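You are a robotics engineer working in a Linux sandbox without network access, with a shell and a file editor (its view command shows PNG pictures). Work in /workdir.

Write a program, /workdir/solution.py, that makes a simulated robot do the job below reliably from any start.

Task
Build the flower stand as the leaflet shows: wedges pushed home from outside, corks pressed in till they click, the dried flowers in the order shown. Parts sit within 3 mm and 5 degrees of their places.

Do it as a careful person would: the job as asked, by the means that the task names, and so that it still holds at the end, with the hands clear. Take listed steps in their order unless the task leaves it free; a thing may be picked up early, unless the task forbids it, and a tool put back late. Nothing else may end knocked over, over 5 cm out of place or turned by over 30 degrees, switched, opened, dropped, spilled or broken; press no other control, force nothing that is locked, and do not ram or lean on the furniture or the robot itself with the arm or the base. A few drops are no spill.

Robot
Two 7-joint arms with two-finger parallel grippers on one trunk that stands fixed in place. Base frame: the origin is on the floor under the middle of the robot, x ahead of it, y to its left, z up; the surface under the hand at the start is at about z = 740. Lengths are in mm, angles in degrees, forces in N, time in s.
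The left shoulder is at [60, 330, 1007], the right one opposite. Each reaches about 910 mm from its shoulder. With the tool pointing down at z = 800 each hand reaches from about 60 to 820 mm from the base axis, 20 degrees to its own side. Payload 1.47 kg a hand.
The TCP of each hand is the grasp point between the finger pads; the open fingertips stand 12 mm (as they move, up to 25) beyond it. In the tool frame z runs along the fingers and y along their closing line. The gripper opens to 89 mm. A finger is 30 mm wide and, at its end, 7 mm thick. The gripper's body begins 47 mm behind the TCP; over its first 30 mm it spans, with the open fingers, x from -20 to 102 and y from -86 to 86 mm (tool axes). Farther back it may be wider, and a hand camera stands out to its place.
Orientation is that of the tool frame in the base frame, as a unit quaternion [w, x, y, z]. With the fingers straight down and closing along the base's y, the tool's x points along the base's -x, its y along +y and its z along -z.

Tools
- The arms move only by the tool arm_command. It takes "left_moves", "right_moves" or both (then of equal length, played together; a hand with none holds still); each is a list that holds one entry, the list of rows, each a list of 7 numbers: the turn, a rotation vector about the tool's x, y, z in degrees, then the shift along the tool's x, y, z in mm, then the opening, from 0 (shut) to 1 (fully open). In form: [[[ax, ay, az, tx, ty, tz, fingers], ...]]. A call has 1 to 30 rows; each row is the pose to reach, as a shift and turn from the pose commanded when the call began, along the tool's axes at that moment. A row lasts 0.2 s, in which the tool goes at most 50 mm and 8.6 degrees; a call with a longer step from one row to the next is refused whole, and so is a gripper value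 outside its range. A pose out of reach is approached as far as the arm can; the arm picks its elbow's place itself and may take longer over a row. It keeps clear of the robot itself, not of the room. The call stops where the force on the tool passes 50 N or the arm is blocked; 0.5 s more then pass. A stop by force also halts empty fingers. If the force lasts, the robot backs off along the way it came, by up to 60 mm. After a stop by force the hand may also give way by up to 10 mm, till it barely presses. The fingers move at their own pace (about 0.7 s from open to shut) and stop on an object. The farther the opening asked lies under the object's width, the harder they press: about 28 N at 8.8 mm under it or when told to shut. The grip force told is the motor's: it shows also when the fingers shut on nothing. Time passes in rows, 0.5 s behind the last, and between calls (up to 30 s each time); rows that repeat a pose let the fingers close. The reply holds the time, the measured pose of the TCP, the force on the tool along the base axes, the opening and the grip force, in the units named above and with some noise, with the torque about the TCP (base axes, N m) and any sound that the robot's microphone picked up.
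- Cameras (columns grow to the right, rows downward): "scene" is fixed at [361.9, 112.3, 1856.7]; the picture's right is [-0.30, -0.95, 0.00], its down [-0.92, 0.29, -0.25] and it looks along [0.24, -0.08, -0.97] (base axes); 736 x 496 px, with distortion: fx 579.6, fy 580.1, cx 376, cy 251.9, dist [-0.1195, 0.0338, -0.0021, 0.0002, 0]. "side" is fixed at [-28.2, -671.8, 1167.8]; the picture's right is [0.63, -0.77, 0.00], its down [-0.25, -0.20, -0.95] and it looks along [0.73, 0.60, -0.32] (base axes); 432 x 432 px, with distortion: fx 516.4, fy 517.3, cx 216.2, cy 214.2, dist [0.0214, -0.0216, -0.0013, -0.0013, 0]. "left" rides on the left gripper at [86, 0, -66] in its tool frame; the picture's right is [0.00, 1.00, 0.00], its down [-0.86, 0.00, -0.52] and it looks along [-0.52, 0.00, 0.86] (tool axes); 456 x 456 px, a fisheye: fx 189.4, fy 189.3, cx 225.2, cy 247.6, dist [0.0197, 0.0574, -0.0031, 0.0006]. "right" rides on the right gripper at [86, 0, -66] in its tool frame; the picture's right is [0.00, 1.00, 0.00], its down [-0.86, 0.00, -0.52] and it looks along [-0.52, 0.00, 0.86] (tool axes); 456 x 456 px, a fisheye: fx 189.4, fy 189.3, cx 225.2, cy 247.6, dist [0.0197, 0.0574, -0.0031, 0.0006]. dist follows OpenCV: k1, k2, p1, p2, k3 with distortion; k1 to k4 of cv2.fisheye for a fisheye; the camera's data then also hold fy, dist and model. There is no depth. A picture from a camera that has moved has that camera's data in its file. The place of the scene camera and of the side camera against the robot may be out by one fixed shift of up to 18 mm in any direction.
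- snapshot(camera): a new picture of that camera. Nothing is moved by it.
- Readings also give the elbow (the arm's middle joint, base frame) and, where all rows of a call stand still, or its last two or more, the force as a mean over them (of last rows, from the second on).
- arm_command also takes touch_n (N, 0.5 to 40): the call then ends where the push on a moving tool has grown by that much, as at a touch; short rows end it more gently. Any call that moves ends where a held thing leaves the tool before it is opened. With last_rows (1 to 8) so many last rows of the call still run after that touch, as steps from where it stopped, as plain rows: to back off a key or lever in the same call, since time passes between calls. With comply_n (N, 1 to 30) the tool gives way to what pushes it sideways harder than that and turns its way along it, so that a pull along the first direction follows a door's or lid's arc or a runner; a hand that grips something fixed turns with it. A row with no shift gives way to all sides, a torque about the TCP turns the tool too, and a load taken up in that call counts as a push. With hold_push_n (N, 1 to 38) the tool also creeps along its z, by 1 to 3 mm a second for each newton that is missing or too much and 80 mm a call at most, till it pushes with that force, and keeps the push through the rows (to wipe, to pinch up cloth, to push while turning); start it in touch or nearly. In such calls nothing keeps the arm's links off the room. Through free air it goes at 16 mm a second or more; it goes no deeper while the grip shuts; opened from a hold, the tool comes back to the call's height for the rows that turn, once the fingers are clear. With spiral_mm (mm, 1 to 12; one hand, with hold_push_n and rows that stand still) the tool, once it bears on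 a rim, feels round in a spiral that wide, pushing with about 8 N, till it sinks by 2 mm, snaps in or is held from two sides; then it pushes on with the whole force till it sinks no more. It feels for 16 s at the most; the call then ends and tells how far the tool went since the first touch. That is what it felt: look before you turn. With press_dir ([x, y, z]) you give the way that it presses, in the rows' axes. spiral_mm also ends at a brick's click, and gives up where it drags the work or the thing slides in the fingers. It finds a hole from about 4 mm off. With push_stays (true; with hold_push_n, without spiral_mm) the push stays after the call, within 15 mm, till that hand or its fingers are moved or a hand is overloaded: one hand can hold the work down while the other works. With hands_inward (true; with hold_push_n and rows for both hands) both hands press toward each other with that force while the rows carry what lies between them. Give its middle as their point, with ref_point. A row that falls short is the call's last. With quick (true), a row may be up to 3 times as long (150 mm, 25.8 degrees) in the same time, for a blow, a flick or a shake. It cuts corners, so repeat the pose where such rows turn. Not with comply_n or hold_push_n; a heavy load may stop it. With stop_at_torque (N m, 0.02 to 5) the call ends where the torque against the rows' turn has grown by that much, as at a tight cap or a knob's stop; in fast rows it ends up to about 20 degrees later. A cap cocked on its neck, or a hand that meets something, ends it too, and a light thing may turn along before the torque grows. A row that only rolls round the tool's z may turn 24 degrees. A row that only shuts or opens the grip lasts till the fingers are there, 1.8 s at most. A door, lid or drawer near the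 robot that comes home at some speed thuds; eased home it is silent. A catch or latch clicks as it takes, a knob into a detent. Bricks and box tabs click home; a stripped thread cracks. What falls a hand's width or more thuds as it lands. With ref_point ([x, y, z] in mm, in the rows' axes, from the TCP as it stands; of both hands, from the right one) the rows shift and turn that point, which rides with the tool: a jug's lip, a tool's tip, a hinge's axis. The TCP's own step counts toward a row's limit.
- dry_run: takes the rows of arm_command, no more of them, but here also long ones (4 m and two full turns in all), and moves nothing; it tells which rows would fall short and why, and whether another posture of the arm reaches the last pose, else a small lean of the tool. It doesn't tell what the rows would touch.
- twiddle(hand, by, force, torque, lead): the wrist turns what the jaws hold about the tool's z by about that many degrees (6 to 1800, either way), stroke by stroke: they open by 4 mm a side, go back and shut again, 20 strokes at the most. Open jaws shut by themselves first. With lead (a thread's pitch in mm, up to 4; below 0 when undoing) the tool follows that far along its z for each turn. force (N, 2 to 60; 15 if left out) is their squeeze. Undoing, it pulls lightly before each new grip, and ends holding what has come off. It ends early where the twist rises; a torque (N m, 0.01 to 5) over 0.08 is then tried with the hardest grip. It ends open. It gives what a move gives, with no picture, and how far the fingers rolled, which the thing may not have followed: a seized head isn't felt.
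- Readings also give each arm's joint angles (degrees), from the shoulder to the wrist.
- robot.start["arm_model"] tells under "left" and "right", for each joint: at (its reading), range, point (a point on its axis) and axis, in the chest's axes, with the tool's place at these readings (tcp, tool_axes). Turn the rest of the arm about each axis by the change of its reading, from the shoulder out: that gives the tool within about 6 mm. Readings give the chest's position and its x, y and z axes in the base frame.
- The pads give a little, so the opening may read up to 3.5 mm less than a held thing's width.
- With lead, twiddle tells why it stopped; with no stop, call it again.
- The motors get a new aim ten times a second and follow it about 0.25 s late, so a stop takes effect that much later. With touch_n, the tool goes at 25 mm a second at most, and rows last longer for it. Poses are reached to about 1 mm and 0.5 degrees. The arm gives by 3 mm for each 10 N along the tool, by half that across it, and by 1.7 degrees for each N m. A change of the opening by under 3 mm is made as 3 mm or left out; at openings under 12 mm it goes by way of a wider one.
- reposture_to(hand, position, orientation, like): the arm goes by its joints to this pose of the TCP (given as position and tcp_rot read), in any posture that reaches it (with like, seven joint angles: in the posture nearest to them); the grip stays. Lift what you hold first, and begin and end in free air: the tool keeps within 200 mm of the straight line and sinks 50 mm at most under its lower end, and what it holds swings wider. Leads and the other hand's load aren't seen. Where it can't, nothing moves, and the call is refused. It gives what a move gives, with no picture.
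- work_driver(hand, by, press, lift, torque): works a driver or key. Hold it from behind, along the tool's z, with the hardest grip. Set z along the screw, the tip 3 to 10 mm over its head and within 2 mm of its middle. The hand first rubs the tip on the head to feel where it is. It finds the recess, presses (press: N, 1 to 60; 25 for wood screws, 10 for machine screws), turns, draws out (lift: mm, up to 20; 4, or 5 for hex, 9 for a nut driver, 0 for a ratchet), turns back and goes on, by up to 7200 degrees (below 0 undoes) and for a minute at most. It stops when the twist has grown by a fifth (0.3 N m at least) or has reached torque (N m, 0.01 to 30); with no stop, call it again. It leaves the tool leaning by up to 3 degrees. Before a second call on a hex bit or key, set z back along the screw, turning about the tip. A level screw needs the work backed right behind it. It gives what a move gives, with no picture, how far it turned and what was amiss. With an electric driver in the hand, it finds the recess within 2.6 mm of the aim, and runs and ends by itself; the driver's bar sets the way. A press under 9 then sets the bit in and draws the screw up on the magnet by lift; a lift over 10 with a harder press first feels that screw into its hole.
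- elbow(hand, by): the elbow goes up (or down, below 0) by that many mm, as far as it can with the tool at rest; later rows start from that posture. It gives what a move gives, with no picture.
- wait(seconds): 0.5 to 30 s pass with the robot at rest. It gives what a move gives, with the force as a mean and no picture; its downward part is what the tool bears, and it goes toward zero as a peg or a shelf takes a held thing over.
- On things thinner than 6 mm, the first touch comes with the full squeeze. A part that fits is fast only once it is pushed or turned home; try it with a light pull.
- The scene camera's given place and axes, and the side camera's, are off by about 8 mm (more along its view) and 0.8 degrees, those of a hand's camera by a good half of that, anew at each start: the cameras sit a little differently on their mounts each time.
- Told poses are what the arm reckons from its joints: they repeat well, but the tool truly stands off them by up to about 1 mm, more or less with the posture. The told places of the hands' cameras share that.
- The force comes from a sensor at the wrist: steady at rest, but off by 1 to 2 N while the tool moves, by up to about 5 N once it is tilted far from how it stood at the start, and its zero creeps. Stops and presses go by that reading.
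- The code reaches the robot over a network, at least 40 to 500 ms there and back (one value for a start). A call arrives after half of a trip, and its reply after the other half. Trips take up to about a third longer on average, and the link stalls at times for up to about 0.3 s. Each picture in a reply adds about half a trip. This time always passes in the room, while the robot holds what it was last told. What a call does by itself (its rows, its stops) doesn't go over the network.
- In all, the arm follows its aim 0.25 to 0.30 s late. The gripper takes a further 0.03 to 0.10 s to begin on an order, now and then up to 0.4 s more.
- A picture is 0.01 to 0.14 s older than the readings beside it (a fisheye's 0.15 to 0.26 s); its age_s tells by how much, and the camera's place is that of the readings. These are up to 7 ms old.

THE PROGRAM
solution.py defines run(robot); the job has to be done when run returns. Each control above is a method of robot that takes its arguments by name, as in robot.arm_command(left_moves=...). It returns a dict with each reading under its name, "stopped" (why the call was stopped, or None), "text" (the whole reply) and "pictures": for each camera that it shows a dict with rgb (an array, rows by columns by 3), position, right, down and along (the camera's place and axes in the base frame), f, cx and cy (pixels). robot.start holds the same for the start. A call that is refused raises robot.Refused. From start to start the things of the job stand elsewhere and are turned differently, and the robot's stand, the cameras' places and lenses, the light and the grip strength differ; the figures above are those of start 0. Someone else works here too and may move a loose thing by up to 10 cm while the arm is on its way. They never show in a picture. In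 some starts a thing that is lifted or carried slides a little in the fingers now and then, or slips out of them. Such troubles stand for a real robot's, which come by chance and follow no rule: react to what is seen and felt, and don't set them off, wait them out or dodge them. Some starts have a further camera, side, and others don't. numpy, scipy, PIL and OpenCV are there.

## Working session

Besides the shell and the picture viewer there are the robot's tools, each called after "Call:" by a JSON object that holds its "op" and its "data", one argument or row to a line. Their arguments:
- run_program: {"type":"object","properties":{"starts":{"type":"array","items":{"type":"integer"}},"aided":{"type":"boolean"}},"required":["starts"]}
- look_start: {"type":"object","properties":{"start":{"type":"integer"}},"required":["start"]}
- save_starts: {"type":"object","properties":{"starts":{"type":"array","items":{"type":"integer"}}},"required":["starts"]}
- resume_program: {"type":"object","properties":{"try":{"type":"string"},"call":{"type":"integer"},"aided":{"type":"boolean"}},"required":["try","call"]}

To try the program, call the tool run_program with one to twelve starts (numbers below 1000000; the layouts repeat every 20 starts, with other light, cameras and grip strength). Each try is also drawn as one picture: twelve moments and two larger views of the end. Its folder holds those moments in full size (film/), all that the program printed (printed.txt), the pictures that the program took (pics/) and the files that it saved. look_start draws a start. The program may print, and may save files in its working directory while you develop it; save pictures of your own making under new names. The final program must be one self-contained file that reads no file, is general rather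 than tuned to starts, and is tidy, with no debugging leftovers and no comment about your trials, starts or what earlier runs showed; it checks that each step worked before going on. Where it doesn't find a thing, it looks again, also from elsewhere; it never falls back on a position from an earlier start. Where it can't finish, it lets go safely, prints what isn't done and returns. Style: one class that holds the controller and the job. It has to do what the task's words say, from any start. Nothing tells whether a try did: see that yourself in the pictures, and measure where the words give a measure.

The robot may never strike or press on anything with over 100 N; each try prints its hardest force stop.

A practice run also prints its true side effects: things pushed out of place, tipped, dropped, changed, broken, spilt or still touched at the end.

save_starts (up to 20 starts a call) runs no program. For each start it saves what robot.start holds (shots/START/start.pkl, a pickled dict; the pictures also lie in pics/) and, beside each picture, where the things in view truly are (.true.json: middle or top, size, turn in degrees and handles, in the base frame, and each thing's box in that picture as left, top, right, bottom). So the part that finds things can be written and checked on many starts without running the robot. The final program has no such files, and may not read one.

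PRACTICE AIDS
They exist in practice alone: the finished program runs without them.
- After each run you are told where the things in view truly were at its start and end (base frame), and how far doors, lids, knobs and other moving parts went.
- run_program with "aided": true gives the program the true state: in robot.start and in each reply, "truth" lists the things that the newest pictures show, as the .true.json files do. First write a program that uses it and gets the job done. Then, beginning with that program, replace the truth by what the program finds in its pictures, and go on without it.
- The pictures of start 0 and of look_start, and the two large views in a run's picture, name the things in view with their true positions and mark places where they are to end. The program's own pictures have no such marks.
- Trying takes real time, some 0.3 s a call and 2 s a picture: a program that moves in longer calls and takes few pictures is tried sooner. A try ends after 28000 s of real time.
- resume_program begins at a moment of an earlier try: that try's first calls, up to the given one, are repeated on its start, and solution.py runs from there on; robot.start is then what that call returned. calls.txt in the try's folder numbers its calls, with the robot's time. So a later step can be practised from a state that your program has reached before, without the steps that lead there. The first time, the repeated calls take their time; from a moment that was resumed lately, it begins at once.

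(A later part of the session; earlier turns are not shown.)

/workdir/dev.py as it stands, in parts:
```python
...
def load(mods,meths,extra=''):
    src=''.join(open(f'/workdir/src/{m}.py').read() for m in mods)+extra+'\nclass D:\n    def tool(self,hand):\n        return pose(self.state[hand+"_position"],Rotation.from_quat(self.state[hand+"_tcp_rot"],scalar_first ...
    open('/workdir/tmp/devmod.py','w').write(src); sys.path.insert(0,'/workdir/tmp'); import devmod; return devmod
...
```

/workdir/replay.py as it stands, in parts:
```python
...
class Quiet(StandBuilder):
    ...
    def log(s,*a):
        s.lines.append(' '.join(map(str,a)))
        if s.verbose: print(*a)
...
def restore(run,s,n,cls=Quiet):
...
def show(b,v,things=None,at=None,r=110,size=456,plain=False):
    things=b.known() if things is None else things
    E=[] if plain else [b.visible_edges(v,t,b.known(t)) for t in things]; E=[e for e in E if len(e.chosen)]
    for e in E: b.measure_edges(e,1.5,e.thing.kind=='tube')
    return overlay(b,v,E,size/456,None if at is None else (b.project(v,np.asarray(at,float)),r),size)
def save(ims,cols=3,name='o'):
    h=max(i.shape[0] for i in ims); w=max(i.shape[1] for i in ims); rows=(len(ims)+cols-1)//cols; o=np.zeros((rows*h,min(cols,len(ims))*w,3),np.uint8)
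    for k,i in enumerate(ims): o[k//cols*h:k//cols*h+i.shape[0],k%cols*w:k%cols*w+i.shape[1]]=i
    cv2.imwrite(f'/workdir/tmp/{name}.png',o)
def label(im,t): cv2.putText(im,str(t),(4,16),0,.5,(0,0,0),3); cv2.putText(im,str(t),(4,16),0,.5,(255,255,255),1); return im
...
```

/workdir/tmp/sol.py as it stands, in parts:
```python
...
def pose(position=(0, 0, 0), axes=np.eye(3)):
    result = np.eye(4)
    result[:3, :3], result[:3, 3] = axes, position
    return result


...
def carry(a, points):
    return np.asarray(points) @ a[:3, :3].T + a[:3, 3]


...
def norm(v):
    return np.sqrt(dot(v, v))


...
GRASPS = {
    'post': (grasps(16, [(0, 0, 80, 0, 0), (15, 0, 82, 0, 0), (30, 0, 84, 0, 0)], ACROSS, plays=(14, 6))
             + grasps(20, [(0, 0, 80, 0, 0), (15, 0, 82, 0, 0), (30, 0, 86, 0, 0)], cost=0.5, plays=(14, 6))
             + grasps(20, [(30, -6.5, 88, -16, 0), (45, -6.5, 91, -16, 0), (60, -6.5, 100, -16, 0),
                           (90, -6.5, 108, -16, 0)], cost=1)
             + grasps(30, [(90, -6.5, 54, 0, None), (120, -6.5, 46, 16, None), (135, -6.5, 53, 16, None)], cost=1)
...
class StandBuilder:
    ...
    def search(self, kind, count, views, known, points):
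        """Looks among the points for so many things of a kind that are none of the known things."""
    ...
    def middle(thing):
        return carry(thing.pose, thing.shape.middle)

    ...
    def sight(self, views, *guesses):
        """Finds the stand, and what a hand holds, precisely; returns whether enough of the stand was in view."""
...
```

```bash
cd /workdir; W=190 ./lg.py 10 53 140 203 2>/dev/null | tail -42
```

```text
147 #70 r r4 t7 [624.6 -145.7 868.3] l27 w 16.0 TOUCH3
165 #71 r r4 hold_push_n=7 spiral_mm=3 [626.1 -145.8 864.] l27 F [0.5, 2.4, 4.1] w 16.0
166 #72 r r1 [625.2 -147.7 864.4] l27 F [0.1, 2.1, 1.7] w 16.0
 lowered post left 14.2 [0. 0. 0.]
166 #73 r r1 [624.8 -149.3 877.6] l27 w 16.0
#74Lr  k13 slid 0.29 0.31 [0.4 0.3 2.1] [0.1 0. 0.]
 sight 0.42 0.64 moved 4.4 plin 0.82/105 post 0.58/83 post 0.29/32
 sight plinth (555.1 -68.9 751.0) y-55 t0L ERR[0.1 -0.9 0.0 y-0 t0] | post (635.4 -141.7 824.8) y-54 t0L ERR[5.4 3.3 -3.2 y-0 t-10]
168 #75 r r1 [618.4 -151.1 879.] l27 w 16.0
#76Lr  k14 slid 0.31 0.43 [10.3 7.1 3.3] [4.4 0. -0.]
 sight 0.68 0.65 SLID moved 0.6 plin 0.82/106 post 0.59/84 post 0.43/36
 sight plinth (554.7 -68.5 751.3) y-55 t0L ERR[-0.3 -0.5 0.3 y0 t0] | post (636.4 -139.0 829.4) y-55 t5L ERR[12.4 7.0 0.4 y0 t-5]
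169 #77 r r1 [614.3 -152.6 878.2] l22 w 16.0
#78Lr  k15 slid 0.24 0.42 [-2.5 -1.7 1.3] [-1.1 -0. 0.]
 sight 0.67 0.64 SLID moved 0.5 plin 0.84/117 post 0.57/84 post 0.42/36
 sight plinth (555.2 -68.6 751.2) y-55 t0L ERR[0.2 -0.6 0.2 y0 t0] | post (627.4 -144.2 828.5) y-55 t1L ERR[10.4 6.8 1.5 y-0 t-14]
171 #79 r r1 [615.9 -152.3 875.] l24 w 16.0
#80Lr  k16 slid 0.39 0.46 [-3.3 -2.3 0.4] [-2.2 -0. 0.]
 sight 0.69 0.66 moved 0.2 plin 0.83/111 post 0.59/83 post 0.39/36
 sight plinth (555.1 -68.6 751.2) y-55 t0L ERR[0.1 -0.6 0.2 y0 t0] | post (629.7 -143.2 825.6) y-55 t0L ERR[10.7 6.8 0.6 y0 t-13]
172 #81 r r3 [615.6 -153.4 868.3] l24 w 16.0
174 #82 r r5 t5 [615.9 -152.3 867.5] l24 w 16.0 TOUCH3
175 #83 r r5 t7 [616.3 -152.4 867.5] l24 w 16.0 TOUCH3
 lowered post left 20.9 [-0.6 -0.4 0.]
176 #84 r r1 [615.2 -152.3 875.6] l24 w 16.0
#85Lr  k17 slid 0.38 0.45 [-3. -2.1 0.5] [-2. 0. -0.]
 sight 0.69 0.66 moved 0.3 plin 0.82/113 post 0.59/84 post 0.38/36
 sight plinth (555.0 -68.4 751.4) y-55 t0L ERR[-0.0 -0.4 0.4 y0 t0] | post (629.0 -143.2 826.2) y-55 t0L ERR[11.0 6.8 1.2 y0 t-14]
178 #86 r r3 [617.1 -151.7 869.] l23 w 16.0
179 #87 r r5 t5 [617.9 -151.3 867.3] l23 w 16.0 TOUCH3
180 #88 r r5 t7 [617.5 -151.5 867.2] l24 w 16.0 TOUCH3
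198 #89 r r4 hold_push_n=7 spiral_mm=3 [617.6 -152.3 864.7] l24 F [0.7, 3.6, 5.4] w 16.0
199 #90 r r1 [616.3 -153.1 864.9] l23 F [0.6, 2.8, 1.6] w 16.0
 lowered post left 18.1 [0.6 0.4 0.]
200 #91 r r1 [616.6 -155.6 875.] l23 w 16.0
#92Lr  k18 slid 0.30 0.39 [4.8 3.4 -0.3] [2.9 0. -0.]
 sight 0.40 0.63 moved 6.8 plin 0.79/111 post 0.59/83 post 0.30/36
 sight plinth (549.7 -72.7 750.9) y-57 t0L ERR[-0.3 -0.7 -0.1 y-0 t0] | post (630.1 -146.9 825.4) y-55 t0L ERR[11.1 6.1 0.4 y0 t-15]
201 #93 r r1 [606.2 -158.9 875.2] l24 w 16.0
#94Lr  k19 slid 0.30 0.37 [-3. -1.9 -0.2] [-1.9 0. -0.]
 sight 0.68 0.65 moved 0.4 plin 0.82/111 post 0.59/84 post 0.30/36
 sight plinth (550.0 -72.5 751.2) y-57 t0L ERR[-0.0 -0.5 0.2 y-0 t0] | post (620.4 -150.4 825.8) y-57 t0L ERR[11.4 5.6 0.8 y-0 t-15]
```

```bash
cd /workdir; W=190 ./lg.py 10 53 128 148 2>/dev/null | tail -18; cat > tmp/v2.py <<'E'
"""v2.py run start keeps: after sight, zoom on the load; plain and with model"""
from replay import *
run,s=int(sys.argv[1]),int(sys.argv[2]); ims=[];ims2=[]
for a in sys.argv[3:]:
    b,views,k=restore(run,s,int(a)); b.load.missed=b.load.missed
    b.sight(views); v=views[0]; at=b.middle(b.load.thing)
    ims.append(label(show(b,v,at=at,r=80,size=400,plain=True),'%d k%s'%(s,a))); ims2.append(show(b,v,[b.load.thing],at=at,r=80,size=400))
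save(ims+ims2,len(ims))
E
./py tmp/v2.py 10 53 11 12 13 17
```

```text
138 #60 r r5 t5 [625.8 -145.3 867.1] l30 w 16.0 TOUCH3
139 #61 r r4 t7 [625.7 -145. 867.1] l30 w 16.0 TOUCH3
 lowered post left 18.5 [0. 0. 0.]
140 #62 r r1 [625.4 -145.7 876.6] l30 w 16.0
#63Lr  k10 slid 0.18 0.39 [9.1 6.6 0.3] [6.4 0. -0.]
 sight 0.70 0.67 SLID moved 0.3 plin 0.85/129 post 0.57/85 post 0.39/28
 sight plinth (558.3 -65.5 751.3) y-53 t0L ERR[-0.7 -0.5 0.3 y-0 t0] | post (639.7 -135.4 825.2) y-53 t7L ERR[3.7 1.6 -0.8 y-0 t6]
142 #64 r r1 [625.5 -144.6 880.5] l24 w 16.0
#65Lr  k11 slid 0.26 0.43 [-3.3 -2.6 -0.3] [-3.3 0. -0.]
 sight 0.68 0.65 SLID moved 0.5 plin 0.82/116 post 0.58/83 post 0.43/32
 sight plinth (557.9 -65.2 751.2) y-53 t0L ERR[-1.1 -0.2 0.2 y-0 t0] | post (634.0 -138.8 827.1) y-53 t3L ERR[3.0 1.2 -0.9 y-0 t-5]
143 #66 r r1 [623.2 -145.9 878.1] l27 w 16.0
#67Lr  k12 slid 0.39 0.43 [-1. -0.8 0.7] [-0.9 0. -0.]
 sight 0.68 0.64 moved 0.6 plin 0.80/106 post 0.56/84 post 0.39/32
 sight plinth (558.1 -65.6 751.5) y-53 t0L ERR[-0.9 -0.6 0.5 y-0 t0] | post (633.8 -138.5 825.3) y-54 t0L ERR[2.8 0.5 -1.7 y-1 t-5]
145 #68 r r3 [623.7 -144.8 872.3] l27 w 16.0
146 #69 r r5 t5 [624.6 -145.2 868.4] l27 w 16.0 TOUCH3
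147 #70 r r4 t7 [624.6 -145.7 868.3] l27 w 16.0 TOUCH3
```

View /workdir/tmp/o.png

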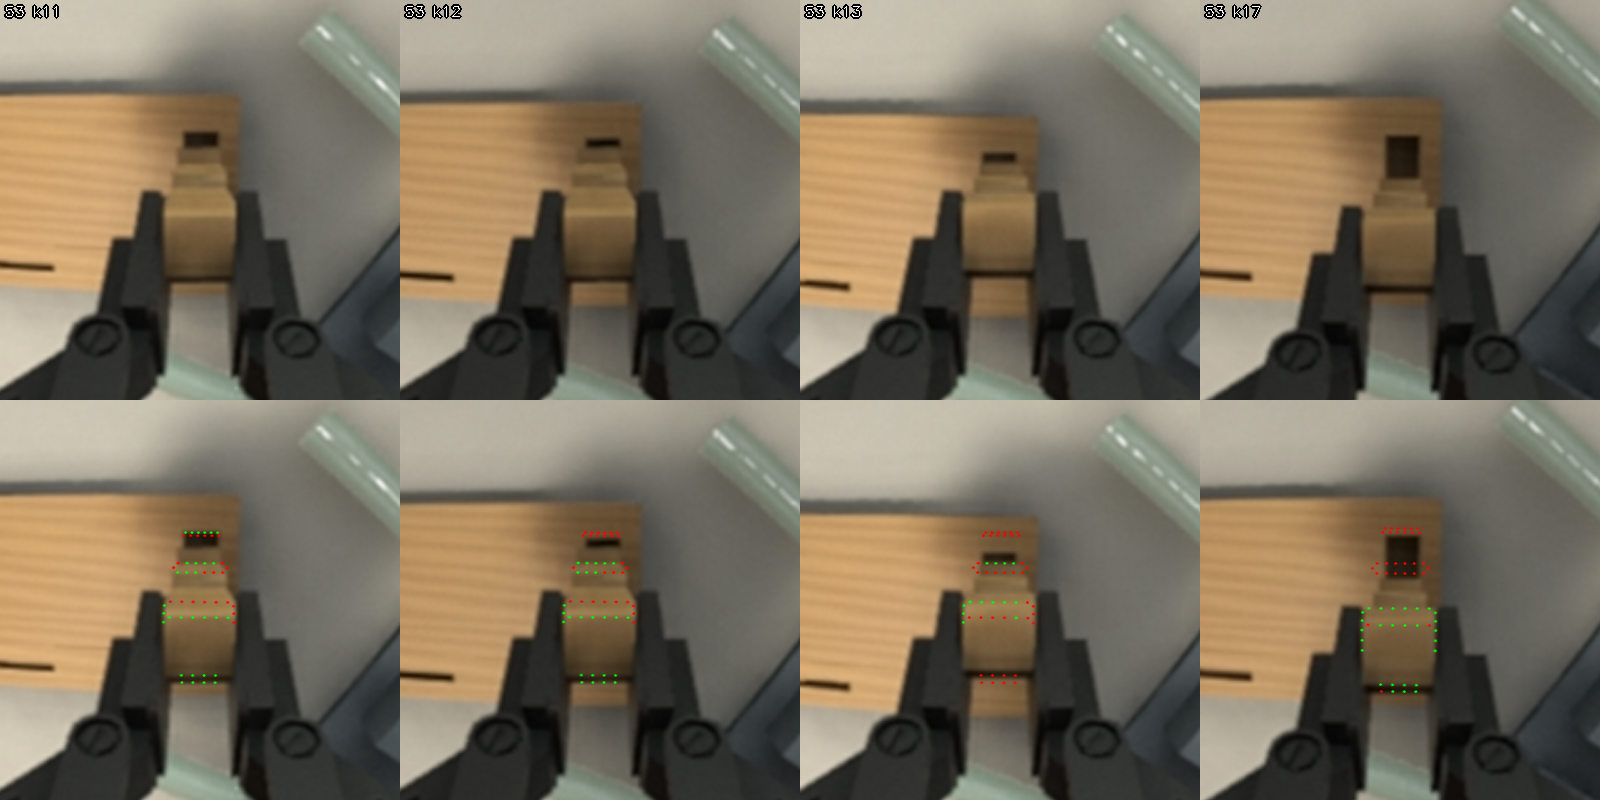

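```bash
cd /workdir; cat > tmp/pg.py <<'E'
import re,glob,sys,collections
kind=sys.argv[1]; out=collections.defaultdict(list)
for f in sorted(glob.glob('runs/00[89]_start*/log.txt')+glob.glob('runs/010_start*/log.txt')):
    L=open(f).read().split('\n')
    for i,l in enumerate(L):
        m=re.search(r'PLAN %s (\w+) seat (\d) cost \S+ grasp (\d+)'%kind,l)
        if not m: continue
        j=i+1
        while j<len(L) and 'PLAN' not in L[j] and ' check ' not in L[j]: j+=1
        B=L[i+1:j]; n=sum('lowered' in x for x in B)
        S=[re.search(r'%s (\S+)/(\d+)$'%kind[:4],x) for x in B if re.search(r' sight \d',x)]; S=[x for x in S if x]
        if n and S: out[int(m[3])].append('%d(%s%s)'%(n,S[0][2],'S'*sum('SLID' in x for x in B)))
sys.path.insert(0,'/workdir')
from replay import *
for g in sorted(out):
    if g<len(GRASPS[kind]):
        G=GRASPS[kind][g]; cam=carry(G.pose,(86,0,-66))
        print(g,'w',G.width,'lean %.0f'%np.degrees(np.arccos(-G.pose[2,2])),'cam off %.0f z %.0f'%(norm(cam[:2]),cam[2]),*out[g])
E
./py tmp/pg.py post; ./py tmp/pg.py sign
```

```text
0 w 16 lean 0 cam off 86 z 171 1(87) 1(92) 1(87) 2(87) 3(87) 1(94) 2(92) 1(87) 1(93) 2(87) 1(89) 2(87) 2(87) 2(92) 1(92) 1(87) 1(92) 2(92) 2(92) 2(92) 1(92)
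2 w 16 lean 0 cam off 86 z 171 2(89) 1(73) 1(89) 1(92) 1(94) 2(88) 2(88) 1(89) 1(89) 1(94) 1(87) 1(89) 2(92) 2(92) 1(87) 1(94) 1(87) 1(87)
4 w 16 lean 15 cam off 60 z 192 2(48)
6 w 16 lean 15 cam off 107 z 148 1(89) 2(94) 1(89) 1(91) 1(94) 1(92) 2(92) 1(92) 2(92)
8 w 16 lean 30 cam off 29 z 206 8(28SSSSS)
12 w 20 lean 0 cam off 86 z 171 1(93) 2(95) 2(93)
14 w 20 lean 0 cam off 86 z 171 2(94S)
16 w 20 lean 15 cam off 60 z 192 2(68) 1(42) 2(63) 1(72) 1(60)
26 w 20 lean 30 cam off 127 z 116 5(82SS) 1(79) 3(78S)
30 w 20 lean 45 cam off 130 z 83 1(73) 1(76) 3(76S) 2(77)
34 w 20 lean 60 cam off 123 z 57 2(76S)
36 w 20 lean 90 cam off 84 z 178 3(24)
53 w 16 lean 45 cam off 128 z 77 1(71)
2 w 56 lean 20 cam off 106 z 71 3(48) 1(46) 2(46S) 2(48SS) 4(46S) 2(48) 2(45SS)
3 w 56 lean 20 cam off 106 z 71 4(46S) 1(47)
6 w 56 lean 30 cam off 108 z 53 2(51) 2(52)
12 w 56 lean 60 cam off 22 z 145 6(42) 1(42)
```

```bash
cd /workdir; cat tmp/mock_all.txt | tail -40; ls src; wc -l src/*.py; cat m2.sh; cat build.py
```

```text
00_head.py
10_build.py
12_kit.py
14_tint.py
15_free.py
17_grasp.py
25_init.py
30_arm.py
32_move.py
40_see.py
45_find.py
50_world.py
52_track.py
55_plan.py
60_job.py
80_dbg.py
90_run.py
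91_dbgrun.py
   107 src/00_head.py
   130 src/10_build.py
    84 src/12_kit.py
    37 src/14_tint.py
    54 src/15_free.py
    91 src/17_grasp.py
    15 src/25_init.py
    71 src/30_arm.py
   206 src/32_move.py
   217 src/40_see.py
   216 src/45_find.py
    94 src/50_world.py
   206 src/52_track.py
   242 src/55_plan.py
   333 src/60_job.py
    63 src/80_dbg.py
     4 src/90_run.py
    22 src/91_dbgrun.py
  2192 total
#!/bin/bash
# m2.sh "options" starts...
o=$1; shift; a=(); b=(); i=0; for x in "$@"; do if ((i%2)); then b+=($x); else a+=($x); fi; ((i++)); done
python3 mock.py $o "${a[@]}" > tmp/o1.txt 2>&1 &
sleep 1; python3 mock.py $o "${b[@]}" > tmp/o2.txt 2>&1; wait; cat tmp/o1.txt tmp/o2.txt
import glob,sys,os,re
def build(final=False):
    out=''
    for f in sorted(glob.glob('/workdir/src/[0-9]*.py')):
        n=os.path.basename(f)
        if final and 'dbg' in n: continue
        s=open(f).read()
        if final: s=''.join(l for l in s.splitlines(True) if '#DBG' not in l)
        out+=s
    return out
if __name__=='__main__':
    open('/workdir/solution.py','w').write(build('final' in sys.argv))
```

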